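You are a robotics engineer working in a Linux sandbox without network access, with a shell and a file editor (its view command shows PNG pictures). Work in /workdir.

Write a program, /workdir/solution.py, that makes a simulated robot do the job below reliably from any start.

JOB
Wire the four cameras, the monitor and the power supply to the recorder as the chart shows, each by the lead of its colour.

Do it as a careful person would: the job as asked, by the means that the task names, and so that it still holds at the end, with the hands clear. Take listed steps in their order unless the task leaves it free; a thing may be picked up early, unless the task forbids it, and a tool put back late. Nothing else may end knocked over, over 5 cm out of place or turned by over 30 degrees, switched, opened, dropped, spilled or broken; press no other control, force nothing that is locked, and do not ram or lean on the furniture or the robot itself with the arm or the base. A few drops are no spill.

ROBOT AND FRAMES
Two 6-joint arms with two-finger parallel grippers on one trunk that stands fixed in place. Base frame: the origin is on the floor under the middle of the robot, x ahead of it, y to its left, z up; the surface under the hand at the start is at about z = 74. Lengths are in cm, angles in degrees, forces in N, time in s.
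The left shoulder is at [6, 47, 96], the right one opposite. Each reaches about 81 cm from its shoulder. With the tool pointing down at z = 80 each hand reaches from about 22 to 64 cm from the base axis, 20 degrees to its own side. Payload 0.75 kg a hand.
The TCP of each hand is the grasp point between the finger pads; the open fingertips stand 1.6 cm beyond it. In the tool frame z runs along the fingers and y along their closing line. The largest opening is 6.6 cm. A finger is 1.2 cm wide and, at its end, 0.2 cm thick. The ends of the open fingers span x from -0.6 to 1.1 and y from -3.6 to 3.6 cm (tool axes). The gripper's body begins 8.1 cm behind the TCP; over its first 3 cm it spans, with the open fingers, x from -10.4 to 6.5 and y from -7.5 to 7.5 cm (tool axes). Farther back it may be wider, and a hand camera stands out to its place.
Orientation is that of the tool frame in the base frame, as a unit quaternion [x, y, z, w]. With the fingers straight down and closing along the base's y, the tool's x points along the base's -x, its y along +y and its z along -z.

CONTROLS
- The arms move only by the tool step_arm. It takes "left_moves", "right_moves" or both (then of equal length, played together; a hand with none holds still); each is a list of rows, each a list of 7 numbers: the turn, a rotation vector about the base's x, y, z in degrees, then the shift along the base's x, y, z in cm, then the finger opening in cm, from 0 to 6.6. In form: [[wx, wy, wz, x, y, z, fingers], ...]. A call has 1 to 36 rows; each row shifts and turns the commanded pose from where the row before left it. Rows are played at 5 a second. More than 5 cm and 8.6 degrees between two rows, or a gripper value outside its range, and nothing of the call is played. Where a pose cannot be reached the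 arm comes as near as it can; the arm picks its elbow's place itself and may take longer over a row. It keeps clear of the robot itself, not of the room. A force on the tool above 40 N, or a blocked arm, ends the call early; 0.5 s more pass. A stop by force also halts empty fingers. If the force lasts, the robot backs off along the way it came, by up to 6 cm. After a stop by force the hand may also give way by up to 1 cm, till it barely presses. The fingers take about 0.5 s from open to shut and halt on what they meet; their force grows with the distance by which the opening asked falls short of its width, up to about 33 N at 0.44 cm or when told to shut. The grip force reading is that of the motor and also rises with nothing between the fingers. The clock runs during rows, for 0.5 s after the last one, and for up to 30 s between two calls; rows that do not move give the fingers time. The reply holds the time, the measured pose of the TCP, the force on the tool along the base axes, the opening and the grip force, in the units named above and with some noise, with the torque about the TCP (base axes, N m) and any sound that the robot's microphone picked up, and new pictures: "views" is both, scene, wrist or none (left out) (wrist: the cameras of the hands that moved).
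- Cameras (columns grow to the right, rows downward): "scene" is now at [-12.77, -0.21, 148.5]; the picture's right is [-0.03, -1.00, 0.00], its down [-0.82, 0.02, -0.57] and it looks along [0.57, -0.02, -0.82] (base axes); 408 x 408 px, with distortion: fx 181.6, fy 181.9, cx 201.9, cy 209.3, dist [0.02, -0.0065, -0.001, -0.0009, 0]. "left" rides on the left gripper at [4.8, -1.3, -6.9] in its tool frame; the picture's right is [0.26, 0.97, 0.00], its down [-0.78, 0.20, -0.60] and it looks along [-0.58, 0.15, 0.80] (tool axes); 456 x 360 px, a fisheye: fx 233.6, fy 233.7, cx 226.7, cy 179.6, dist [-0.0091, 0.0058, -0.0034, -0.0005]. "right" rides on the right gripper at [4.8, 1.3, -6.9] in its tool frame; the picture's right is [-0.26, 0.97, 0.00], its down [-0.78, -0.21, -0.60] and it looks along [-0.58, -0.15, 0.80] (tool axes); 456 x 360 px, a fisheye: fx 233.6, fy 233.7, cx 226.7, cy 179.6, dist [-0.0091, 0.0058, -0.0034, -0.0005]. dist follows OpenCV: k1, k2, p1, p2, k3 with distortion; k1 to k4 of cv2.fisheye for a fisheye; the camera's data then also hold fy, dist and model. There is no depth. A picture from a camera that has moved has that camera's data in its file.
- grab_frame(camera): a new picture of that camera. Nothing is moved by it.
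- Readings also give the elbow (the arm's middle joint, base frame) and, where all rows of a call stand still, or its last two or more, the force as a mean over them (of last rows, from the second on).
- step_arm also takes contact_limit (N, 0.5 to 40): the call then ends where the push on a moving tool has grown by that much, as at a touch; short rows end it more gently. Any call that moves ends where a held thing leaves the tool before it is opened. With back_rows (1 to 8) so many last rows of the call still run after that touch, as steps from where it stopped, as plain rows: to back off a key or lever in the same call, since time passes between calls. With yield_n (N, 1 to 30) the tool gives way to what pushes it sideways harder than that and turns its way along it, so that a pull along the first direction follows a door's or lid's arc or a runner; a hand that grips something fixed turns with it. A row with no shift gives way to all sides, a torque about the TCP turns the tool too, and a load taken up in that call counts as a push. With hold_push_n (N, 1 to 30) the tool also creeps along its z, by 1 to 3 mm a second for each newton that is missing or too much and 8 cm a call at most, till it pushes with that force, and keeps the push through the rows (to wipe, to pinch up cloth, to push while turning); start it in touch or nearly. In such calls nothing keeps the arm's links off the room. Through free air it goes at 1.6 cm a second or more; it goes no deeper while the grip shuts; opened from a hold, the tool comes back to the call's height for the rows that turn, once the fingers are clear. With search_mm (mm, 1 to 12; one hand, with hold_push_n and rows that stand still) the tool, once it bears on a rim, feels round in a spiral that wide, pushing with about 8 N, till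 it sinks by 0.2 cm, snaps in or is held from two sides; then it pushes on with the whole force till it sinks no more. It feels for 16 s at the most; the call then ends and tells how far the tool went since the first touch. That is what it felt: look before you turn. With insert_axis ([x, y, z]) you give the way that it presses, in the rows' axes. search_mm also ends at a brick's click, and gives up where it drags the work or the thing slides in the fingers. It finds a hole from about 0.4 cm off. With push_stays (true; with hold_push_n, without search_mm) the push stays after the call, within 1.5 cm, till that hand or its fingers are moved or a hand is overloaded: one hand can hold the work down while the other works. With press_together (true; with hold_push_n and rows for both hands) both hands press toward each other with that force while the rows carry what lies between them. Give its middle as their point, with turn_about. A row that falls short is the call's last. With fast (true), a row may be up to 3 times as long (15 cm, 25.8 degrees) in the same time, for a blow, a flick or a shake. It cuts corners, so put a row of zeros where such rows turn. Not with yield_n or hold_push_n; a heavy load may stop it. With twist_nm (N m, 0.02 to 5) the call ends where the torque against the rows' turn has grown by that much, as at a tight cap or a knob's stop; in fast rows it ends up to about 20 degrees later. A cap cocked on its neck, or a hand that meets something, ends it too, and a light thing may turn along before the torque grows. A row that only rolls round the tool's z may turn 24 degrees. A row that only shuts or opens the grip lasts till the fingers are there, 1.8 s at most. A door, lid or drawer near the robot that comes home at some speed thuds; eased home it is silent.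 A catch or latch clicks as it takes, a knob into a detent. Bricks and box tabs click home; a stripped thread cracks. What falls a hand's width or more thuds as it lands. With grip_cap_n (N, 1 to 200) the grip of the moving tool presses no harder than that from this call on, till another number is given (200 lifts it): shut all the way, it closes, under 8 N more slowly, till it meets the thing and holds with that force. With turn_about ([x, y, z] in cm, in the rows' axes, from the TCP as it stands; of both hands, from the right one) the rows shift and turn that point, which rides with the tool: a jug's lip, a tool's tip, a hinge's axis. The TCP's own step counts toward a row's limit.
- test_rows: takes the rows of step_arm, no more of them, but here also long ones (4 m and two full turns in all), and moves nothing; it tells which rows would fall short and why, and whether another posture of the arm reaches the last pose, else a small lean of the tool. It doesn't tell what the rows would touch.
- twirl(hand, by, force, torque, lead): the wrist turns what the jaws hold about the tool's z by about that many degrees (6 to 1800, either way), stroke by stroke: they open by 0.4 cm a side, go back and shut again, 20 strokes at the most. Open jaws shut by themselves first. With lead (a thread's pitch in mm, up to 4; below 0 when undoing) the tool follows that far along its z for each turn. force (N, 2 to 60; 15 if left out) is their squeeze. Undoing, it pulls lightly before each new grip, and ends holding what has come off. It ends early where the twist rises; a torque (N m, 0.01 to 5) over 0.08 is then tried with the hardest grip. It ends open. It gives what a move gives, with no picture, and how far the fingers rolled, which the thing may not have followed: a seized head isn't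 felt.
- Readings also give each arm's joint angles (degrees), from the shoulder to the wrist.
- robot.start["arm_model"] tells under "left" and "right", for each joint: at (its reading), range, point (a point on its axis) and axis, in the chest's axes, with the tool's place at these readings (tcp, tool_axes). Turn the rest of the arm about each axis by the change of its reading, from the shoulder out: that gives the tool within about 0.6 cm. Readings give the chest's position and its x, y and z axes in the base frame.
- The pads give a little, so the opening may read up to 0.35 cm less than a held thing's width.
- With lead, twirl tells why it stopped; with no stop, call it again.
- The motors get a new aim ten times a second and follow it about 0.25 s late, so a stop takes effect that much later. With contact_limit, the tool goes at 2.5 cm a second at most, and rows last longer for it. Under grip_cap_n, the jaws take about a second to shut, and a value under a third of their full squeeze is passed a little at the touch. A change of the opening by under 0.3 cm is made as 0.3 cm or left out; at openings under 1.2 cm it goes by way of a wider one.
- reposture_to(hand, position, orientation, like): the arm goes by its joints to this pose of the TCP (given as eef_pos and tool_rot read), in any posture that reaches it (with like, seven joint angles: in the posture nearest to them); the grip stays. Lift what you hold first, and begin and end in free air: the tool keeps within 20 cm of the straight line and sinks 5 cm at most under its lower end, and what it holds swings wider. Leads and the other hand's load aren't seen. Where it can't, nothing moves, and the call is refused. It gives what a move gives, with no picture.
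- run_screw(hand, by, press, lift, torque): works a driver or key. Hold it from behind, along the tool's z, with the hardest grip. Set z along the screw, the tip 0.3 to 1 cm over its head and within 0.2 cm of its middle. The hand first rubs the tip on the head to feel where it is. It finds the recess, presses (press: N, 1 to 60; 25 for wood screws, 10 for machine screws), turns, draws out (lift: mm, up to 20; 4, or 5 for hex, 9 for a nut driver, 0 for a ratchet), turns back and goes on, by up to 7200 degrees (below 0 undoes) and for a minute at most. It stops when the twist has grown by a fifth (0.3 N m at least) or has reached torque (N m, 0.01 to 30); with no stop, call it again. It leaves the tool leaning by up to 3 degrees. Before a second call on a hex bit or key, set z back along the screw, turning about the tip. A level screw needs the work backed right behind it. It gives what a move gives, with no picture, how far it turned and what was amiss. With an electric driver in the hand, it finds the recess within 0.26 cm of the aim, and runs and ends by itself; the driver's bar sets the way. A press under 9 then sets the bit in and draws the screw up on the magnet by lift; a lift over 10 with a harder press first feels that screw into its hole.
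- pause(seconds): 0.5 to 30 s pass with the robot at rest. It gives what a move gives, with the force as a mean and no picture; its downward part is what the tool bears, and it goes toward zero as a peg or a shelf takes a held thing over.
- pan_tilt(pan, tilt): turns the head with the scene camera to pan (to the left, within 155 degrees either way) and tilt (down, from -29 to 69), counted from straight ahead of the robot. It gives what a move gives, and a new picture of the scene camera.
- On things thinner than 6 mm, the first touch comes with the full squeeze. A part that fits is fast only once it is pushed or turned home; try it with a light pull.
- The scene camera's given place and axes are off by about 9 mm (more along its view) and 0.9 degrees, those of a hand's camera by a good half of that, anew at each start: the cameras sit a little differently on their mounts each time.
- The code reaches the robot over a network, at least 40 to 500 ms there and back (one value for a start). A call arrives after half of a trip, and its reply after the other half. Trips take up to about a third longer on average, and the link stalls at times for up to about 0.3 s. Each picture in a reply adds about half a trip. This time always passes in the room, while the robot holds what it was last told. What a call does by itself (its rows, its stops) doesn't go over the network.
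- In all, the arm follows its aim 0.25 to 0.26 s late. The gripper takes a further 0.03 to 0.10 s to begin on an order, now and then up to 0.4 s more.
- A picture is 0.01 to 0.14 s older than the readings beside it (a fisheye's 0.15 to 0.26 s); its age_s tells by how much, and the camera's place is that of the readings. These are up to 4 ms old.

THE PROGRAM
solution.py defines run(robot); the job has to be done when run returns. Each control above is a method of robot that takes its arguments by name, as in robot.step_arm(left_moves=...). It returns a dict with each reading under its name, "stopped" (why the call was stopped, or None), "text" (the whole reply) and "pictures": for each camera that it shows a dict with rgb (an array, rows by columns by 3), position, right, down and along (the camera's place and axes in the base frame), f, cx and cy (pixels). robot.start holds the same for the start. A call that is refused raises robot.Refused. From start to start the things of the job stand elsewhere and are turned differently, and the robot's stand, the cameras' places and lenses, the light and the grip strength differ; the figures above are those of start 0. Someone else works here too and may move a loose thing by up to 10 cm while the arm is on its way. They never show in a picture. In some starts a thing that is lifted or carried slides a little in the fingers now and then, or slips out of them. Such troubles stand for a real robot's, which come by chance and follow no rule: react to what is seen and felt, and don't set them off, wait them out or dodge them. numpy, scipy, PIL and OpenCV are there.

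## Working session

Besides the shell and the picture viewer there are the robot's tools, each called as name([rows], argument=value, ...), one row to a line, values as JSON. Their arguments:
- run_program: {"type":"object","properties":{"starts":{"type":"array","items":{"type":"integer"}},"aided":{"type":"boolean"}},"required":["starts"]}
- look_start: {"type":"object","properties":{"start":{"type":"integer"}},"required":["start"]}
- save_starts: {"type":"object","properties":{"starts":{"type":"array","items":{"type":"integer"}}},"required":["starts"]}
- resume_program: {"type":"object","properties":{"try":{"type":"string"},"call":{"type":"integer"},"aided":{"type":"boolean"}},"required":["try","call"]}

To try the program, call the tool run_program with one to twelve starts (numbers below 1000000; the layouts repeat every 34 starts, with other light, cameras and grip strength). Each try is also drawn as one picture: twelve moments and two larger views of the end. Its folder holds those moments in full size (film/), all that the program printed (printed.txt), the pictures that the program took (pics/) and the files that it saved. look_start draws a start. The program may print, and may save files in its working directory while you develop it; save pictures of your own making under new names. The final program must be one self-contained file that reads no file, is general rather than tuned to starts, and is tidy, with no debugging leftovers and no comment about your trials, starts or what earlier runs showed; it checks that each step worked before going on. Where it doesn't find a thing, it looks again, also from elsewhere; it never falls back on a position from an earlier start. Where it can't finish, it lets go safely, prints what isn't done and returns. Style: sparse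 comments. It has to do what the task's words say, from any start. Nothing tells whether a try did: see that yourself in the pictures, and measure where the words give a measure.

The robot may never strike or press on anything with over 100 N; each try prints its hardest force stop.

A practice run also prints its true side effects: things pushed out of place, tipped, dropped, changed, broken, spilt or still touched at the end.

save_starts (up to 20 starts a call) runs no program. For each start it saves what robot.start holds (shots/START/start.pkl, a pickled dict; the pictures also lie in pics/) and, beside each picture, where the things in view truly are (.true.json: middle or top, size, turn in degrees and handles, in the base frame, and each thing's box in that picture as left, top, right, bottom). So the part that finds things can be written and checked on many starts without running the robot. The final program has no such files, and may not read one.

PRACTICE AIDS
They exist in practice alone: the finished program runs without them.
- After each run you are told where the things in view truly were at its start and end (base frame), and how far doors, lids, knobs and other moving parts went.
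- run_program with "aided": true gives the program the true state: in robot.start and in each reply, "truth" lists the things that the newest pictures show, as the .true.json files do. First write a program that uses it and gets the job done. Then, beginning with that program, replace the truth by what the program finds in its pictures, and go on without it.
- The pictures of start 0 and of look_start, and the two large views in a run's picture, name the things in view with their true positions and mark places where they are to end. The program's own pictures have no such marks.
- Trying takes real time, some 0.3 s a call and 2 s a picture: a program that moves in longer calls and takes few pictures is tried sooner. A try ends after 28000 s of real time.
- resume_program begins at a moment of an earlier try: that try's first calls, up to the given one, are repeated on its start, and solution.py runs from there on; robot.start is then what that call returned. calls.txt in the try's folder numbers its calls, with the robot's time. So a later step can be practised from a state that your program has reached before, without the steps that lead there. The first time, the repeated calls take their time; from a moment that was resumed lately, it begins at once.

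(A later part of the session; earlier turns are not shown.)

```bash
cd /workdir && cat src/7_job.py
```

```text
# ---------------------------------------------------------------- the job

WIRING = {'green': ('CAM B', 'CH 1'), 'red': ('CAM A', 'CH 2'), 'blue': ('CAM D', 'CH 3'), 'yellow': ('CAM C', 'CH 4'),
          'black': ('supply', '48 V'), 'white': ('monitor', 'VIDEO')}
STIFFNESS = np.array([1.2, 4.5, 4.5, .65, .9, .4])
PUSHES = (8, 14, 19, 24, 29, 35, 41, 47)
TIME_LIMIT = 3000


class Held:
    """A plug in a hand; H is its pose in the tool's frame."""

    def __init__(self, arm, colour, G):
        self.arm, self.colour, self.shape, self.width = arm, colour, SHAPES[KINDS[colour]], arm.width
        self.aim = arm.read
        H = inv(arm.tool) @ G
        ahead = H[:3, 0] * (1, 0, 1) / norm(H[::2, 0])
        self.H = pose(H[:3, 3] * (1, 0, 1), np.c_[ahead, (0, 1, 0), np.cross(ahead, (0, 1, 0))])

    @property
    def pose(self):
        return self.arm.tool @ self.H

    @property
    def gone(self):
        return self.arm.width < self.width - .35

    @property
    def tip(self):
        return mapped(self.pose, (self.shape.reach, 0, 0))

    def check(self):
        if self.gone:
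            raise Trouble('the %s plug slipped out' % self.colour)

    def carry(self, *targets, **options):
        self.arm.move(*(T @ inv(self.H) for T in targets), **options)
        self.aim = self.arm.read
        self.check()

    def refit(self):
        """Looks how the plug sits in the fingers now. Gives how far its tip is from where it was taken to be."""
        view, tip = self.arm.look(), self.tip
        mask_markings(view)
        seen, shows = gripped_sighting(view, self.colour, self.pose)
        if shows < 4 or seen.filled < .3:
            raise Trouble('the %s plug does not show clearly in the fingers' % self.colour)
        self.H = inv(self.arm.tool) @ seen.T
        return norm(self.tip - tip)

    def fit_for(self, port, seated):
        """Whether it is held well enough to be pushed home."""
        x, _, z = mapped(inv(self.H), (.4, 0, 1.53))
        T = home_pose(port) @ inv(self.H)
        return -1.2 < x < .8 and z < .05 and clearance(T, self.width + 1, seated) > .05 and self.arm.strain(T) < 4.5

    def posed(self, tip):
        """The plug's pose in line with the ports, with its tip at that point."""
        return pose(np.array(tip) - (self.shape.reach, 0, 0))

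    def joints(self, tip, force=0., sway=0.):
        """Joint aims for the tip at a point, pushing along the ports' axis: the joints are soft, so their give is added."""
        arm, calibration = self.arm, self.arm.rig.calibration
        wrist = pose((0, 0, -WRIST), turn((-np.degrees(sway / WRIST), 0, 0))) @ pose((0, 0, WRIST))
        q = calibration.joints(arm.name, nudged(self.posed(tip) @ inv(self.H) @ wrist, -arm.bias), arm.q)
        if q is None:
            raise Trouble('the %s hand cannot reach' % arm.name)
        push = force * calibration.parts(arm.name)[0][:3, 0]
        tool, J = arm.chain.forward(q, True)
        lever = tool[:3, :3] @ self.H[:3, 3] / 100
        return q + (J[:3].T @ push * 1.8 / np.pi + J[3:].T @ np.cross(lever, push)) / STIFFNESS

    def steer(self, route):
        """Plays joint aims from the last aim on, which in contact is not where the arm stands."""
        stopped = self.arm.play(self.arm.rows(route, 0, self.aim))['stopped']
        self.aim = self.arm.read if stopped else self.arm.chain.forward(route[-1])
        self.check()

    def enter(self, port):
        """Rests the tip on the face above the port and slides it down, swaying, till it drops into the hole."""
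        y = PORTS[port][1]
        spot = np.array([0, y, PORT_Z + .6])
        self.steer([self.joints(spot - (back, 0, 0), force) for back, force in ((1, 0), (.6, 0), (.3, 0), (0, 1), (0, 3), (0, 3), (0, 3))])
        # Swaying frees the joints' friction, and the tip then creeps away from the shoulder.
        face, spot = min(self.tip[0], .1), spot + (spot - self.tip) * (0, 1, 1) + (.1, .4 * self.arm.side, -.15)
        middle, drop = 0, .15
        for _ in range(9):
            if self.tip[0] > face + .2 or self.tip[2] < PORT_Z - .45:
                break
            self.steer([self.joints(spot - (0, 0, drop * i / 9), 3, middle + .6 * np.sin(i * np.pi / 3)) for i in range(1, 10)])
            miss = self.tip[1] - y - .1
            spot, middle = spot - (0, 0, drop), np.clip(middle - .8 * miss, -.8, .8)
            drop = .18 if abs(miss) < .4 and self.tip[0] < face + .1 else .05
        return self.tip[0] > face + .15

    def push_home(self):
        """Pushes harder and harder, keeping the plug straight, until it snaps in. Gives whether it did."""
        rig, trim, start = self.arm.rig, 0, self.tip
        snaps = rig.snaps
        for force in PUSHES:
            self.steer([self.joints(self.tip, force * share) + trim for share in (.8, 1, 1, 1)])
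            trim = trim + .6 * (self.joints(self.tip) - self.arm.q)
            if rig.snaps > snaps or norm((self.tip - start)[1:]) > .5 or self.tip[0] > self.shape.tip[0] + .3:
                break
        self.steer([self.joints(self.tip, 1)] * 2)
        return rig.snaps > snaps

    def draw_out(self):
        for force in PUSHES[:5]:
            if self.tip[0] > -.2 and self.tip[2] > PORT_Z - 1:
                self.steer([self.joints(self.tip - (.6, 0, 0), -force * share) for share in (.8, 1, 1, .5, 0)])

    def inside(self, port):
        return self.tip[0] > .1 and norm(self.tip[1:] - (PORTS[port][1], PORT_Z)) < .7


class Job:
    def __init__(self, rig, wiring):
        self.rig, self.wiring, self.planner = rig, wiring, Planner(rig.arms, wiring)
        self.seated, self.plans = self.planner.seated, self.planner.plans
        self.active, self.view, self.on_side = None, None, False
        self.doubtful, self.expected, self.order = set(), {}, list(wiring)

    def use(self, arm):
        """Only one hand is over the table at a time."""
        if self.active not in (None, arm):
            self.rig.park(self.active)
        self.active = arm

    def look_from(self, places, grip=6.6):
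        """A view from the easiest of the (cost, arm, pose) places."""
        _, arm, T = min(places, key=lambda p: p[0] + p[1].strain(p[2]) + 1.5 * (p[1] is not self.active))
        self.use(arm)
        arm.go(shifted(arm.tool, (0, 0, max(0, 9 - arm.tool[2, 3]))), T, grip=grip, within=2, rest=2)
        self.view = arm.look()
        return self.view

    # ---- finding plugs

    def survey(self, x, y):
        """Looks down on the table near x, y and brings the plans up to date."""
        x, y = np.clip(x - 3, -20, -10), np.clip(y, -26, 26)
        view = self.look_from([(shift / 5, arm, hand_pose((x, y + arm.side * shift, 17), 0, -10))
                               for arm in self.rig.arms for shift in (0, 5, 10, 15)])
        plans, seen = plan_view(view)
        for colour, plan in self.plans.items():
            plan[seen] = plans[colour][seen]
        return view, plans

    def fitness(self, colour, port, G):
        """Above zero for a plug that is the lead's right end for the port."""
        if self.planner.anchors(colour):
            return norm(G[:3, 3] - self.planner.anchors(colour)[0]) - 5
        return np.sign(PORTS[port][1]) * (G[1, 3] + 40 * G[1, 0])

    def find(self, colour, port):
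        """The loose plug for the port, freshly seen, or None."""
        side, fitness = np.sign(PORTS[port][1]), lambda G: self.fitness(colour, port, G)
        known = [G[:2, 3] for G in sorted(boot_candidates(self.plans[colour], colour), key=fitness) if fitness(G) > 0]
        x, y = self.expected.pop(colour, known[-1] if known else (-14, 20 * side))
        places = [(x, y)] + sorted(itertools.product((-7, -18), (-25, -9, 9, 25)), key=lambda p: abs(p[1] - y) - abs(p[0] - x) / 2)
        checks = 3
        while places:
            place = places.pop(0)
            view, plans = self.survey(*place)
            found = [seen for seen in loose_plugs(view, colour, plans[colour]) if fitness(seen.T) > 0]
            if found:
                seen = max(found, key=lambda seen: fitness(seen.T) + 100 * seen.score)
                if seen.score > .82 or norm(seen.T[:2, 3] - place) < 4 or not checks:
                    return seen.T
                places.insert(0, seen.T[:2, 3])
                checks -= 1

    def inspect(self, colour, port):
        """The pose of the plug that is in the port, or None."""
        home, y = home_pose(port), PORTS[port][1]
        for shift, x, z in ((None, 0, 0), (0, -6, 8), (2.5, -4, 9), (-2.5, -8, 7)):
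            if shift is not None:
                self.look_from([(abs(pitch - 22) / 20, arm, hand_pose((x, y + shift, z), 0, pitch))
                                for arm in self.rig.arms for pitch in (10, 22, 34)])
            elif self.view is None or norm(self.view.T[:3, 3] - home[:3, 3]) > 19:
                continue
            seen = best_sighting(self.view, colour, [home, shifted(home, (-.6, 0, 0))], (.22, .08, .08, 1.5, 2, 2))
            if seen.plausible and seen.match > .65 and (shift is not None or self.is_home(seen.T, port)):
                return seen.T

    def is_home(self, G, port):
        return G is not None and home_pose(port)[0, 3] - G[0, 3] < .3

    # ---- handling

    def take(self, grasp, G, correct):
        """Comes down on G in steps, correcting it from each look, and shuts the fingers."""
        arm, via = grasp.arm, [shifted(grasp.tool(G), (0, 0, 9))]
        self.use(arm)
        self.view = None
        for height in (5, 1.8):
            arm.go(*via, shifted(grasp.tool(G), (0, 0, height)), grip=max(grasp.opening, grasp.width + 1.6), rest=2, within=.6)
            G, via = correct(arm.look(), G), []
            if clearance(grasp.tool(G), grasp.opening, self.seated) < -.1:
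                raise Trouble('there is no room for the fingers')
        if arm.grip - grasp.opening > .35:
            arm.set_grip(grasp.opening)
        arm.go(grasp.tool(G), stride=.6, within=.17, tries=2)
        arm.set_grip(0)
        return G

    def spot_plug(self, colour, view, G):
        seen = loose_sighting(view, colour, G)
        near = [seen] if seen.score > .6 else loose_plugs(view, colour, plan_view(view)[0][colour])
        near = [seen.T for seen in near if norm(seen.T[:2, 3] - G[:2, 3]) < 3 and seen.T[:3, 0] @ G[:3, 0] > .8]
        if not near:
            raise Trouble('the %s plug is not where it seemed to be' % colour)
        return near[0]

    def spot_cord(self, colour, view, C):
        plan = plan_view(view)[0][colour] * (norm(GRID - C[:3, 3], axis=2) < 5)
        near = [(along_sight(view, P[:3, 3], .3), angles(P)[0]) for P in cord_points(plan, .5)]
        p, yaw = min(near, key=lambda n: norm(n[0] - C[:3, 3]), default=(np.full(3, np.inf), 0))
        if norm(p - C[:3, 3]) > 2:
            raise Trouble('the %s lead is not where it seemed to be' % colour)
        return facing(p, angles(C)[0] + wrap(yaw - angles(C)[0], 180))

    def pick(self, colour, G, grasp):
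        _, width, height = SHAPES[KINDS[colour]].boot
        G = self.take(grasp, G, lambda view, G: self.spot_plug(colour, view, G))
        if abs(grasp.arm.width - width) > .14:
            self.on_side = abs(grasp.arm.width - height) < .08
            raise Trouble('the grip on the %s plug is %.2f cm wide' % (colour, grasp.arm.width))
        return Held(grasp.arm, colour, G)

    def let_go(self, arm, opening):
        arm.set_grip(opening)
        T = arm.tool
        arm.go(shifted(T, (0, 0, 2.5)), shifted(T, (-2 * (T[0, 3] > -6), 0, max(3, 9 - T[2, 3]))), within=2, stride=2)

    def cord_end(self, colour, port):
        """Where a lead whose plug is not in sight leaves the table or ends, facing outwards."""
        points = cord_points(self.plans[colour])
        if not points:
            raise Trouble('the %s lead is not in sight' % colour)
        C = max(points, key=lambda C: self.fitness(colour, port, pose(C[:3, 3])) + 10 * (not on_table(C[:3, 3], 3) and C[0, 3] < -3))
        nearby = np.mean([P[:3, 3] for P in points if norm(P[:3, 3] - C[:3, 3]) < 12], 0)
        return C @ facing(yaw=180 * ((C[:3, 3] - nearby) @ C[:3, 0] < 0))

    def shift(self, colour, G, port):
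        """Takes the lead behind its plug and lays the plug down flat in a free place. Without G it pulls the cord's end in."""
        seen, planner = G is not None, self.planner
        G = G if seen else self.cord_end(colour, port)
        roll, yaw = rolled(G, colour) * seen, angles(G)[0]
        if self.on_side and abs(roll) < 50:
            roll = np.copysign(90, roll)
        hold = planner.cord_hold(colour, G, roll, seen)
        if hold is None:
            raise Trouble('no hand can get at the %s lead' % colour)
        grasp, C = hold
        arm, near = grasp.arm, seen and norm(C[:2, 3] - G[:2, 3]) < 7
        planner.failed.append(grasp.kind)
        planner.failed_places.append(C[:2, 3])
        wish = np.clip(G[:2, 3] + G[:2, 0] * (3 if near else -4 if seen else -13), (-13, -26), (-10, 26))
        yaws = [np.clip(yaw, -100, 100) * share for share in (1, .75)] if near else [yaw]
        spots = list(itertools.islice(planner.free_spots(colour, port, wish, yaws), 40))
        leans = [np.clip(grasp.lean - roll * share * (C is G), -36, 36) * share for share in (1, .6, 0)]
        moved = lambda S: pose((*(S @ inv(levelled(G)) @ C)[:2, 3], min(C[2, 3], .57)), (S @ inv(levelled(G)) @ C)[:3, :3])
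        lean, spot = next(((lean, S) for lean in leans for S in spots if grasp.effort(moved(S), self.seated, lean) < 3), (0, None))
        if spot is None:
            raise Trouble('there is no free place for the %s plug' % colour)
        target = grasp.tool(moved(spot), lean)
        self.take(grasp, C, lambda view, P: (self.spot_plug if C is G else self.spot_cord)(colour, view, P))
        if not .25 < arm.width < .9:
            raise Trouble('the grip on the %s lead is %.2f cm wide' % (colour, arm.width))
        planner.failed.pop()
        self.plans[colour][:], self.expected[colour], self.on_side = 0, spot[:2, 3], False
        way = (target - arm.tool)[:3, 3] * (1, 1, 0)
        way *= min(1, 2 / (norm(way) + 1e-6))
        arm.move(shifted(arm.tool, way + (0, 0, .6)), shifted(arm.tool, way + (0, 0, 3)), shifted(target, (0, 0, 3)), stride=1.5)
        arm.move(shifted(target, (0, 0, .4)), stride=1.5)
        self.let_go(arm, 2.2)

    def lift(self, held):
        """A pose above the plug, a little towards its cord and clear of the devices."""
        T = held.pose @ pose((-1, 0, 0))
        if T[0, 3] > -4 and T[2, 3] > 2.8:
            return shifted(T, (-3, 0, 0))
        return pose((min(T[0, 3], max(T[0, 3] - 2, -6)), T[1, 3], 6.5), T[:3, :3])

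    def lay(self, held, port):
        """Puts a plug down before the port; farther back its stiff cord would push other leads off the table."""
        arm, y = held.arm, PORTS[port][1]
        reached = lambda S: arm.strain(S @ inv(held.H)) < 5 and clearance(S @ inv(held.H), 3, self.seated) > 0
        spots = self.planner.free_spots(held.colour, port, (-8, y), np.sign(y) * np.array([0, 30]) * (1 if abs(y) > 10 else -1))
        spot = next((S for S in spots if reached(S) and all(abs(S[1, 3] - PORTS[p][1]) > 2.5 or S[0, 3] < -13 for p in self.seated)), None)
        if spot is not None:
            self.expected[held.colour] = spot[:2, 3]
            held.carry(shifted(spot, (0, 0, 5)), stride=2)
            tips = mapped(spot @ inv(held.H), finger_points(held.width))[:, 2].min()
            held.carry(shifted(spot, (0, 0, .3 - min(tips, 0))), stride=2)
        self.let_go(arm, held.width + 1.5)

    def offer(self, held, port):
        """Brings the tip into the port's hole."""
        before = shifted(port_pose(port, 1.8), (0, 0, 1))
        held.carry(self.lift(held), shifted(port_pose(port, 5.5), (0, 0, 3)), before, stride=2, rest=2)
        for _ in range(5):
            slip = held.refit()
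            if not held.fit_for(port, self.seated):
                raise Trouble('the %s plug sits badly in the fingers' % held.colour)
            if slip < .5 and norm(gap(held.pose, before) * (1, 1, .5, .1, .1, .1)) < 1.3:
                if held.enter(port):
                    return
                held.steer([held.joints(held.tip - (back, 0, 0)) for back in (1, 2, 2.5)])
            held.carry(shifted(port_pose(port, 4), (0, 0, 2)), before, stride=1.5, rest=2)
        raise Trouble('the %s plug does not go into %s' % (held.colour, port))

    def plug_in(self, held, port, stuck):
        """Only a snap shows that a plug is home. Without one it is drawn out and tried anew."""
        home = False
        if stuck:
            held.refit()
            home = held.push_home()
        for _ in range(3):
            if home:
                break
            held.draw_out()
            if held.inside(port):
                break
            self.doubtful.discard(port)
            self.offer(held, port)
            self.doubtful.add(port)
            home = held.push_home()
        if home:
            self.doubtful.remove(port)
            self.seated.add(port)
        elif not held.inside(port):
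            self.doubtful.remove(port)
            raise Trouble('the %s plug missed %s' % (held.colour, port))
        self.let_go(held.arm, held.width + 1.1)

    def expect_other_end(self, colour, G, port):
        """Notes where the lead's other end will be once this one is in its port."""
        others = [P[:2, 3] for P in boot_candidates(self.plans[colour], colour) if norm(P[:2, 3] - G[:2, 3]) > 15]
        other = others[0] if others else (G @ pose((-CORD_LENGTH, 0, 0)))[:2, 3]
        way = other - port_pose(port, 4)[:2, 3]
        self.expected[colour] = other - way * max(0, 1 - (CORD_LENGTH - 2) / norm(way))

    def advance(self, colour, port, misses):
        """Takes one plug to the port, or at least to a better place."""
        G = None
        if port in self.doubtful:
            G = self.inspect(colour, port)
            if self.is_home(G, port):
                return self.seated.add(port)
            if G is None:
                self.doubtful.remove(port)
        stuck = G is not None
        G = G if stuck else self.find(colour, port)
        easy = G is not None and not self.on_side and misses < 2
        grasp = self.planner.direct(colour, G, port, 9 + 20 * stuck) if easy or stuck else None
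        if grasp is None:
            return self.shift(colour, G, port)
        self.planner.failed.append(grasp.kind)
        held = self.pick(colour, G, grasp)
        self.expect_other_end(colour, G, port)
        self.plans[colour][:] = 0
        try:
            self.plug_in(held, port, stuck)
        except Trouble:
            self.expected[colour] = held.pose[:2, 3]
            if not held.gone and not held.inside(port):
                self.lay(held, port)
            raise

    def recover(self):
        """Opens a hand that is down on the table or at a port, and lifts it."""
        arm = self.active
        try:
            if arm.grip == 0 or arm.tool[2, 3] < 8:
                self.let_go(arm, max(arm.width + 1, 2.4) if arm.grip == 0 else arm.grip)
        except Trouble as trouble:
            print(trouble)

    def connect(self, colour, port):
        self.planner.failed, self.planner.failed_places, self.on_side, misses = [], [], False, 0
        for _ in range(8):
            if port in self.seated or self.rig.time > TIME_LIMIT:
                return
            try:
                self.advance(colour, port, misses)
                misses = 0
            except Trouble as trouble:
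                print('%s: %s' % (port, trouble))
                misses = (misses + 1) % 4
                self.recover()

    def check_all(self):
        """Looks at every plug that should be home and takes those that are not off the list."""
        colours = {port: colour for colour, ports in self.wiring.items() for port in ports}
        for port in sorted(self.seated, key=lambda port: -self.active.side * PORTS[port][1]):
            if not self.is_home(self.inspect(colours[port], port), port):
                self.seated.remove(port)
                self.doubtful.add(port)

    def prepare(self):
        for arm in self.rig.arms[::-1]:
            self.rig.park(arm)
        for arm in self.rig.arms:
            self.use(arm)
            self.rig.calibrate(arm)
            self.survey(-12, 20 * arm.side)
        nearness = lambda colour: max((C[0, 3] for C in cord_points(self.plans[colour])), default=-30)
        self.order = sorted(self.wiring, key=nearness, reverse=True)

    def work(self):
        for _ in range(3):
            for colour in self.order:
                for port in self.wiring[colour]:
                    self.connect(colour, port)
            self.check_all()
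            if len(self.seated) == len(PORTS):
                break


def run(robot):
    job = None
    try:
        job = Job(Rig(robot), WIRING)
        job.prepare()
        job.work()
    except Trouble as trouble:
        print('stopped:', trouble)
    if job and job.active:
        job.recover()
        try:
            job.rig.park(job.active, 6.6)
        except Trouble as trouble:
            print(trouble)
    missing = [port for port in PORTS if not job or port not in job.seated]
    print('not connected: ' + ', '.join(missing) if missing else 'all twelve plugs are home')
```

```bash
cd /workdir && cat src/4_plug.py src/5_arm.py
```

```text
# ---------------------------------------------------------------- plugs
# A plug's frame lies in the middle of its boot, x towards the tip, y across its broad side.

class Shape:
    def __init__(self, boot, tip, neck):
        self.boot, self.tip, self.neck = np.array(boot, float), np.array(tip, float), np.array(neck, float)
        self.reach = boot[0] / 2 + tip[0]
        self.parts = [(np.zeros(3), self.boot / 2), (np.array([(boot[0] + tip[0]) / 2, 0, 0]), self.tip / 2)]
        self.cord = (np.array([-boot[0] / 2 - 2, 0, 0]), np.array([2, neck[1] / 2, neck[1] / 2]))

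    def edges(self, eye):
        """The edges seen from eye. In place of a colour mix: 1 for the boot's outline, 0 for its creases, -1 for the tip."""
        rows = []
        for part, (centre, half) in enumerate(self.parts):
            for axis, si, sj in itertools.product(range(3), (-1, 1), (-1, 1)):
                u, a, b = np.eye(3)[axis], np.eye(3)[(axis + 1) % 3] * si, np.eye(3)[(axis + 2) % 3] * sj
                mid = centre + (a + b) * half
                sight = (eye - mid) / norm(eye - mid)
                low, high = sorted((sight @ a, sight @ b))
                if high < 0 or (low > 0 and (part or low < .15)) or (part and mid[0] < centre[0]):
                    continue
                role = -1 if part else int(low <= 0)
                normal = a + b if role else a - b
                count = int(np.clip(half[axis] * 8, 3, 9))
                rows.append(edge(mid - u * half, mid + u * half, normal, count, .14 / half[axis] / 2 + .05, (role, 0, 0)))
        E = np.vstack(rows)
        hidden = pierces(E[:, :3], eye, *self.cord) | ((E[:, 9] < 0) & pierces(E[:, :3], eye, np.zeros(3), self.boot / 2 + .03))
        return E[~hidden & ~((E[:, 9] > 0) & pierces(E[:, :3], eye, *self.parts[1]))]


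def pierces(P, eye, centre, half):
    """Whether the lines from the points P to eye pass through the box."""
    d = eye - P + 1e-9
    t = np.sort(np.stack([(centre - half - P) / d, (centre + half - P) / d]), axis=0)
    return t[1].min(1) > np.maximum(t[0].max(1), 0)


SHAPES = {'network': Shape((2.68, 1.29, 1.07), (1.22, 1.18, .77), (1, .8)),
          'video': Shape((2.7, 1.91, 1.06), (.87, 1.38, .42), (1, .8)),
          'power': Shape((2.68, 1.06, 1.06), (.95, .42, .42), (1, .8))}


def colour_steps(view, E, uv, t, n, reach):
    s = np.arange(-reach - 1.5, reach + 1.51, .5)
    p = profiles(view.rgb, uv, t, n, s)
    rise = norm(p[:, 3:] + p[:, 2:-1] - p[:, 1:-2] - p[:, :-3], axis=2)
    shift, found = peaks(rise / (p.mean((1, 2))[:, None] + 20) / .14, s[:-3] + .75, reach)
    return shift, found & (sample(view.clear, uv) > .5)


KINDS = {'green': 'network', 'red': 'network', 'blue': 'network', 'yellow': 'network', 'white': 'video', 'black': 'power'}
HUES = {'green': (-1, .05), 'red': (.87, -.48), 'blue': (-.45, .89), 'yellow': (.08, -1)}
CELL = .15
GRID = np.stack(np.meshgrid(np.arange(TABLE_FRONT - 2, .5, CELL), np.arange(-TABLE_SIDE - 2, TABLE_SIDE + 2, CELL), [.8],
                            indexing='ij'), -1)[:, :, 0]


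def on_table(P, margin):
    return (P[..., 0] > TABLE_FRONT + margin) & (P[..., 0] < -margin) & (abs(P[..., 1]) < TABLE_SIDE - margin)


def along_sight(view, P, z):
    """The points at height z that the view shows in the same place as P."""
    sight = view.T[:3, 3] - P
    return P + sight * (z - P[..., 2:]) / sight[..., 2:]


def table_colour(view):
    uv = view.project(GRID[::3, ::3][on_table(GRID[::3, ::3], 1)])
    uv = uv[sample(view.clear, uv) > .9]
    return np.median(sample(view.rgb, uv), 0) if len(uv) > 300 else None


def tints(view, table):
    """For each lead's colour, how much each pixel looks like it."""
    a = np.log((cv2.GaussianBlur(view.rgb, (0, 0), .7) + 8) / (table + 8))
    u, w, light = a[..., 0] - a[..., 1], a[..., 2] - (a[..., 0] + a[..., 1]) / 2, a.mean(2)
    size = np.hypot(u, w) + 1e-6
    maps = {c: ramp(size, .18, .36) * ramp((u * hue[0] + w * hue[1]) / size, .86, .95) for c, hue in HUES.items()}
    plain = (view.clear * (size < .07) * (light > -1)).astype(np.float32)
    light = light - cv2.blur(light * plain, (61, 61)) / (cv2.blur(plain, (61, 61)) + .01)
    maps['white'] = ramp(w + .4 * np.minimum(light, .25), .08, .16) * ramp(size, .36, .26) * ramp(light, -.15, 0)
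    maps['black'] = ramp(light, -.45, -.7) * ramp(size, .45, .3)
    return {c: m.astype(np.float32) for c, m in maps.items()}


def plan_view(view):
    """The table from above in each lead's colour, and the cells that the view shows."""
    uv, sight = view.project(GRID), view.T[:3, 3] - GRID
    seen = (sight[..., 2] > .5 * norm(sight, axis=2)) & (sample(view.clear, uv) > .9) & on_table(along_sight(view, GRID, 0), .25)
    return {colour: sample(tint, uv) * seen for colour, tint in view.tints.items()}, seen


def plan_values(plan, P):
    return sample(plan, ((P[..., :2] - GRID[0, 0, :2]) / CELL)[..., ::-1])


def best_strips(plan, cells, judge, least, spacing, count):
    """Poses of the strips that judge rates best, in order. It is given the plan's mean along (from x, to x, at y)."""
    yaws = np.arange(-180, 180, 10)
    along = np.c_[np.cos(np.radians(yaws)), np.sin(np.radians(yaws))]
    soft, found = cv2.GaussianBlur(plan, (0, 0), .8), []

    def mean(x0, x1, y):
        steps = np.linspace(x0, x1, 6)[:, None, None] * along + y * along[:, ::-1] * (-1, 1)
        return sample(soft, (cells[:, None, None] + steps / CELL)[..., ::-1]).mean(1)

    if len(cells):
        scores = judge(mean)
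        score = scores.max(1)
        while len(found) < count and score.max() > least:
            k = score.argmax()
            found.append(facing(GRID[tuple(cells[k])], yaws[scores[k].argmax()]))
            score[norm(cells - cells[k], axis=1) * CELL < spacing] = 0
    return found


def boot_candidates(plan, colour):
    flank = SHAPES[KINDS[colour]].boot[1] / 2 + .55

    def judge(mean):
        body = np.minimum(mean(-1.1, 1.1, .4), mean(-1.1, 1.1, -.4))
        return body * (.75 + .25 * mean(-2.9, -1.6, 0)) - (mean(-1.1, 1.1, flank) + mean(-1.1, 1.1, -flank)) / 4 - mean(1.7, 3, 0) / 2

    return best_strips(plan, np.argwhere(cv2.blur(plan, (7, 7)) > .5), judge, .42, 3, 4)


def cord_points(plan, spacing=2.):
    judge = lambda mean: mean(-1.2, 1.2, 0) - mean(-1, 1, .65) - mean(-1, 1, -.65) - (mean(-1, 1, .25) - mean(-1, 1, -.25)) ** 2
    return best_strips(plan, np.argwhere(plan > .6), judge, .6, spacing, 40)


def patches(shape, E, eye, colour):
    """Points that should show the lead's colour, and points round the boot that should not."""
    half, inner = shape.boot / 2, [[(x - shape.boot[0] / 2, 0, 0) for x in (-.5, -.8, -1.1, -1.4)]]
    for axis, side in itertools.product(range(3), (-1, 1)):
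        P = np.insert(np.array(list(itertools.product((-.7, -.25, .25, .7), repeat=2))), axis, side, 1) * half
        sight = (eye - P.mean(0)) / norm(eye - P.mean(0))
        if side * sight[axis] > .25 and (axis or side < 0) and (colour != 'white' or (axis, side) == (2, 1)):
            inner.append(P)
    rim = E[E[:, 9] > 0]
    out = np.cross(rim[:, 3:6], eye - rim[:, :3])
    out *= (np.sign((out * rim[:, 6:9]).sum(1)) / norm(out, axis=1))[:, None]
    outer = rim[:, :3] + .28 * out
    return np.vstack(inner), outer[~pierces(outer, outer + 1.5 * (outer - eye), *shape.cord) & ~pierces(outer, eye, *shape.cord)]


class Sighting:
    """A plug fitted to one view, starting from guess; sd bounds the shift and turn in the plug's own axes."""

    def __init__(self, view, colour, guess, sd, count=1500):
        shape, tint = SHAPES[KINDS[colour]], view.tints[colour]
        prior = np.diag(np.array(sd, float) ** 2)
        place = lambda x: guess @ nudged(np.eye(4), x)
        to_camera = lambda x: inv(view.T) @ place(x)
        eye = lambda x: inv(to_camera(x))[:3, 3]
        x = np.zeros(6)
        E = shape.edges(eye(x))
        inner, outer = patches(shape, E, eye(x), colour)
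        n = traces(view, carried(to_camera(x), E))[2]
        weights = np.vstack([np.c_[n[:, 0] ** 2, 2 * n[:, 0] * n[:, 1], n[:, 1] ** 2, np.zeros((len(n), 3))],
                             np.tile(np.eye(6)[3], (len(inner), 1)), np.tile(np.eye(6)[4], (len(outer), 1))])

        def features(blur):
            G, soft = gradients(view, blur), cv2.GaussianBlur(tint, (0, 0), blur)
            gx, gy = G[..., :3], G[..., 3:]
            soft = np.where(view.clear > .5, soft, .5)
            return np.dstack([(gx * gx).mean(2), (gx * gy).mean(2), (gy * gy).mean(2), soft, 1 - soft, soft])

        if count:
            x = search(view, np.vstack([E[:, :3], inner, outer]), weights, features, to_camera, prior, count, 1.5)
        E = shape.edges(eye(x))
        x, self.cov, self.agree, shown = refine(view, E, to_camera, x, prior, colour_steps, (2, 1.5, 1.5))
        self.T, self.edges, self.surprise = place(x), E, float(x @ inv(prior) @ x)
        looks = []
        for P in patches(shape, E, eye(x), colour):
            uv = view.pixels(mapped(to_camera(x), P))
            clear = sample(view.clear, uv)
            looks.append(float((sample(tint, uv) * clear).sum() / (clear.sum() + 1e-6)))
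        self.filled, self.spilt = looks
        self.shown = float(shown.mean())
        self.match = float((self.agree & shown).sum() / max(shown.sum(), 10))
        self.score = (self.match + self.filled - self.spilt) / 2 - self.surprise / 200
        self.plausible = self.match > .55 and self.filled > .4 and self.shown > .4


def best_sighting(view, colour, guesses, sd):
    """The best fit to the view. The first guess is the likeliest; the others are tried only where it fits badly."""
    first = Sighting(view, colour, guesses[0], sd)
    if first.match > .82 and first.score > .7 or len(guesses) == 1:
        return first
    other = max((Sighting(view, colour, guess, sd, 800) for guess in guesses[1:]), key=lambda seen: seen.score)
    return other if other.score > first.score + .05 else first


def gripped_sighting(view, colour, P):
    """Fits a plug between the fingers, where it can only have slid and pivoted from P. Also gives how well its outline shows."""
    shape, G = SHAPES[KINDS[colour]], gradients(view, 1)
    slips = np.array([(x, 0, z) for x in np.arange(-1.2, 1.21, .08) for z in np.arange(-.72, .73, .08)])
    found = []
    for rise in range(-36, 37, 3):
        T = P @ facing(rise=rise)
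        to_camera = inv(view.T) @ T
        E = shape.edges(inv(to_camera)[:3, 3])
        E = E[E[:, 9] >= 0]
        uv, _, n = traces(view, carried(to_camera, E))
        weights = np.minimum(norm(view.pixels(mapped(to_camera, E[:, :3] + .2 * E[:, 3:6])) - uv, axis=1) / 4, 1) * (1 + abs(E[:, 4]))
        U = view.project(mapped(T, E[:, :3]) + (slips @ P[:3, :3].T)[:, None])
        steps = [sample(G[..., :3].copy(), U + k * n) * n[:, :1] + sample(G[..., 3:].copy(), U + k * n) * n[:, 1:] for k in (-.8, .8)]
        strength = np.minimum(np.max([(step ** 2).mean(2) for step in steps], 0), .6)
        shows = ((strength - .2) * (sample(view.clear, U) > .9)) @ weights
        score = shows - .6 * np.log1p((slips ** 2).sum(1) / .2 ** 2 + (rise / 4) ** 2)
        k = score.argmax()
        found.append((score[k], shows[k], shifted(T, P[:3, :3] @ slips[k])))
    _, shows, T = max(found, key=lambda f: f[0])
    return Sighting(view, colour, T, (.2, .07, .2, 2, 5, 1.5), 0 if colour == 'black' else 1000), shows


def loose_sighting(view, colour, G, sd=(.5, .5, .3, 10, 6, 8)):
    """Fits a plug near G that may be rolled, held up by other leads, or point the other way."""
    yaw, rise, _ = angles(G)
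    rolls = (0, 30, -30) if colour == 'black' else (0, 35, -35, 70, -70)
    others = [facing(along_sight(view, G[:3, 3], z), yaw, rise, roll) for z in (.6, 1.6, 2.8) for roll in rolls]
    about = [facing(G[:3, 3], yaw + 180, -rise, roll) for roll in rolls[:3]]
    return best_sighting(view, colour, [G] + others + about, sd)


def loose_plugs(view, colour, plan):
    """Sightings of the plugs of that colour that the view shows on the table."""
    guesses = [pose(along_sight(view, G[:3, 3], .6), G[:3, :3]) for G in boot_candidates(plan, colour)]
    return [seen for seen in (loose_sighting(view, colour, G) for G in guesses) if seen.score > .62 and seen.shown > .6]


# ---------------------------------------------------------------- arms

WRIST = 20
PLATE_FRONT, PLATE_TOP = 17.3, 84.1
# x, y to the hand's side, z, pitch, opening
CALIBRATION_POSES = ((-17, 15, 17, 12, 6.6), (-11, 10, 9, 25, 4), (-14, 19, 13, 18, 6.6), (-18, 6, 19, 8, 5),
                     (-14, 8, 12, 22, 6.6), (-19, 12, 22, 15, 3))


class Trouble(Exception):
    """A step did not work; the caller may look again and retry."""


def hand_pose(p, yaw=0., pitch=0., roll=0.):
    """Tool pose with the camera behind, fingers swung forward from straight down by pitch."""
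    return facing(p, yaw, 0, roll) @ facing(rise=pitch) @ DOWN


def blend(A, B, laps):
    """The way from A to B as a function of 0..1, and its length in rows; laps adds whole turns about the vertical."""
    yaws = [angles(T @ DOWN)[0] for T in (A, B)]
    tilts = [gap(np.eye(4), facing(yaw=-yaw) @ T @ DOWN)[3:] for yaw, T in zip(yaws, (A, B))]
    swing, lean, shift = wrap(yaws[1] - yaws[0]) + 360 * laps, tilts[1] - tilts[0], B[:3, 3] - A[:3, 3]
    way = lambda s: facing(A[:3, 3] + s * shift, yaws[0] + s * swing) @ pose(R=turn(tilts[0] + s * lean)) @ DOWN
    return way, norm(shift), abs(swing) + norm(lean)


class Arm:
    def __init__(self, rig, name):
        self.rig, self.name, self.side = rig, name, 1 if name == 'left' else -1
        self.bias, self.mount = np.zeros(6), None
        self.update(rig.robot.start)
        self.grip = min(self.width, 6.6)

    def update(self, reply):
        get = lambda key: reply[self.name + '_' + key]
        self.read = pose(get('eef_pos'), Rotation.from_quat(get('tool_rot')).as_matrix())
        self.q = np.array(get('joint angles'), float)[self.chain.used]
        self.width, self.force = get('grip_width'), np.array(get('wrist_force'))

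    @property
    def chain(self):
        return self.rig.calibration.chains[self.name]

    @property
    def tool(self):
        return nudged(self.rig.calibration.tool(self.name, self.q, self.read), self.bias)

    def slack(self, q):
        """Degrees left to the nearest joint limit."""
        return min((q - self.chain.range[:, 0]).min(), (self.chain.range[:, 1] - q).min())

    def strain(self, T, opening=3.):
        """How awkward a tool pose is for this arm: 0 if easy, infinite if out of reach."""
        calibration = self.rig.calibration
        base = calibration.parts(self.name)[0] @ T
        out = mapped(base, (0, 0, -WRIST)) - self.chain.points[1]
        swing = -np.degrees(np.arctan2(out[1], out[0]))
        seed = np.array([swing * self.side, 25, 85, 0, 60, wrap(swing + angles(base @ DOWN)[0]) * self.side])
        q = calibration.joints(self.name, T, seed) if norm(out) < 62 else None
        if q is None or self.slack(q) < 8 or q[2] < 32 or q[4] < 13:
            return np.inf
        P = mapped(self.chain.forward(q), np.vstack([RAILS, finger_points(opening)]))
        room = np.maximum(P[:, 0] - PLATE_FRONT, P[:, 2] - PLATE_TOP).min()
        if room < 0:
            return np.inf
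        return max(0, 80 - q[2]) / 20 + max(0, 25 - q[4]) / 6 + max(0, 20 - self.slack(q)) / 12 + 4 * max(0, .5 - room)

    def route(self, targets, stride=3., start=None):
        """Joint readings, a row apart, along straight lines through the targets; None if the arm can't follow."""
        A, q = start or (self.tool, self.q)
        route = []
        for B in targets:
            for laps in (0, -1, 1):
                way, length, swing = blend(A, B, laps)
                count, leg = int(max(1, np.ceil(length / stride), np.ceil(swing / 7.5))), [q]
                for s in np.arange(1, count + 1) / count:
                    step = self.rig.calibration.joints(self.name, nudged(way(s), -self.bias), leg[-1])
                    if step is None or self.slack(step) < min(3, self.slack(q) - .5):
                        break
                    parts = int(np.ceil(abs(step - leg[-1]).max() / 12 + 1e-6))
                    leg += list(np.linspace(leg[-1], step, parts + 1)[1:])
                else:
                    break
            else:
                return None
            route += leg[1:]
            A, q = B, leg[-1]
        return route

    def rows(self, route, grip, start=None):
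        poses, rows = [self.read if start is None else start] + [self.chain.forward(q) for q in route], []
        for A, B in zip(poses, poses[1:]):
            step = gap(A, B)
            parts = int(max(1, np.ceil(norm(step[:3]) / 4.8), np.ceil(norm(step[3:]) / 8.4)))
            rows += [[*(step[3:] / parts), *(step[:3] / parts), grip]] * parts
        return rows

    def play(self, rows, **options):
        for i in range(0, len(rows), 36):
            moves = {self.name + '_moves': [[float(v) for v in row] for row in rows[i:i + 36]]}
            try:
                reply = self.rig.note(self.rig.robot.step_arm(views='none', **moves, **options))
            except self.rig.robot.Refused as refusal:
                raise Trouble('a move was refused: %s' % refusal)
            if reply['stopped']:
                break
        self.grip = rows[-1][6]
        return reply

    def move(self, *targets, grip=None, stride=3., rest=1, **options):
        """One pass through the targets. Gives the reply."""
        grip = self.grip if grip is None else grip
        if norm(gap(self.tool, targets[-1])[:3]) > 6:
            self.bias = np.zeros(6)
        route = self.route(targets, stride)
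        if route is None:
            raise Trouble('the %s hand cannot reach' % self.name)
        return self.play(self.rows(route, grip) + [[0] * 6 + [grip]] * rest, **options)

    def go(self, *targets, within=.8, tries=3, **options):
        """Moves through the targets and trims the end pose."""
        for _ in range(tries):
            self.move(*targets, **options)
            targets, miss = targets[-1:], gap(self.tool, targets[-1])
            if norm(miss[:3]) < within and norm(miss[3:]) < 1 + 4 * within:
                return
        if norm(miss[:3]) > within + 1:
            raise Trouble('the %s hand was held up' % self.name)

    def set_grip(self, grip):
        for _ in range(3):
            if not self.play([[0] * 6 + [grip]] * 2)['stopped']:
                break

    def picture(self):
        view = View(self.rig.robot.grab_frame(camera=self.name)['pictures'][self.name])
        self.read = view.stated @ inv(self.stated_mount)
        return view

    def look(self, view=None):
        """A placed picture from this hand. It also refreshes the calibration."""
        view, calibration = view or self.picture(), self.rig.calibration
        mask_fingers(view, self.mount, self.width)
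        tool, view.edges = calibration.fit(view, self.name, self.q, self.read, self.mount)
        self.bias = gap(calibration.tool(self.name, self.q, self.read), tool)
        view.T = tool @ self.mount
        table = table_colour(view)
        self.table = self.table if table is None else table
        view.tints = tints(view, self.table)
        return view


class Rig:
    def __init__(self, robot):
        self.robot, self.time, self.snaps = robot, 0, 0
        self.calibration = Calibration(robot.start, self.locate_bench())
        self.arms = [Arm(self, name) for name in HANDS]

    def note(self, reply):
        self.time = reply['t']
        self.snaps += 'snap' in str(reply.get('heard'))
        for arm in self.arms:
            arm.update(reply)
        return reply

    def locate_bench(self):
        bench = find_bench(View(self.robot.start['pictures']['scene']))
        for pan, tilt in ((0, 48), (12, 42), (-12, 42)):
            if bench is None:
                bench = find_bench(View(self.robot.pan_tilt(pan=pan, tilt=tilt)['pictures']['scene']))
        if bench is None:
            raise Trouble('the chart is not in sight')
        return bench

    def calibrate(self, arm):
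        """Finds the camera's seat on the hand and the arm's errors."""
        first = View(self.robot.start['pictures'][arm.name])
        reading = pose(self.robot.start[arm.name + '_eef_pos'], Rotation.from_quat(self.robot.start[arm.name + '_tool_rot']).as_matrix())
        arm.stated_mount, arm.table = inv(reading) @ first.stated, np.array([170., 160, 150])
        seen, good = [(first, arm.width)], 0
        for x, y, z, pitch, grip in CALIBRATION_POSES:
            arm.go(hand_pose((x, y * arm.side, z), 0, pitch), grip=grip, within=2, rest=2)
            view = arm.picture()
            seen.append((view, arm.width))
            arm.mount = find_mount(seen, arm.stated_mount)
            if arm.mount is not None:
                clear = view.clear.copy()
                good += arm.look(view).edges >= 70
                view.clear = clear
            if good >= 2:
                return
        raise Trouble('the %s camera does not make out the bench' % arm.name)

    def park(self, arm, grip=None):
        """Lifts the hand and takes it out to its own side."""
        spot = inv(self.calibration.parts(arm.name)[0]) @ hand_pose((27, 40 * arm.side, 98))
        arm.go(shifted(arm.tool, (0, 0, max(0, 12 - arm.tool[2, 3]))), spot, within=3, grip=grip)
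```

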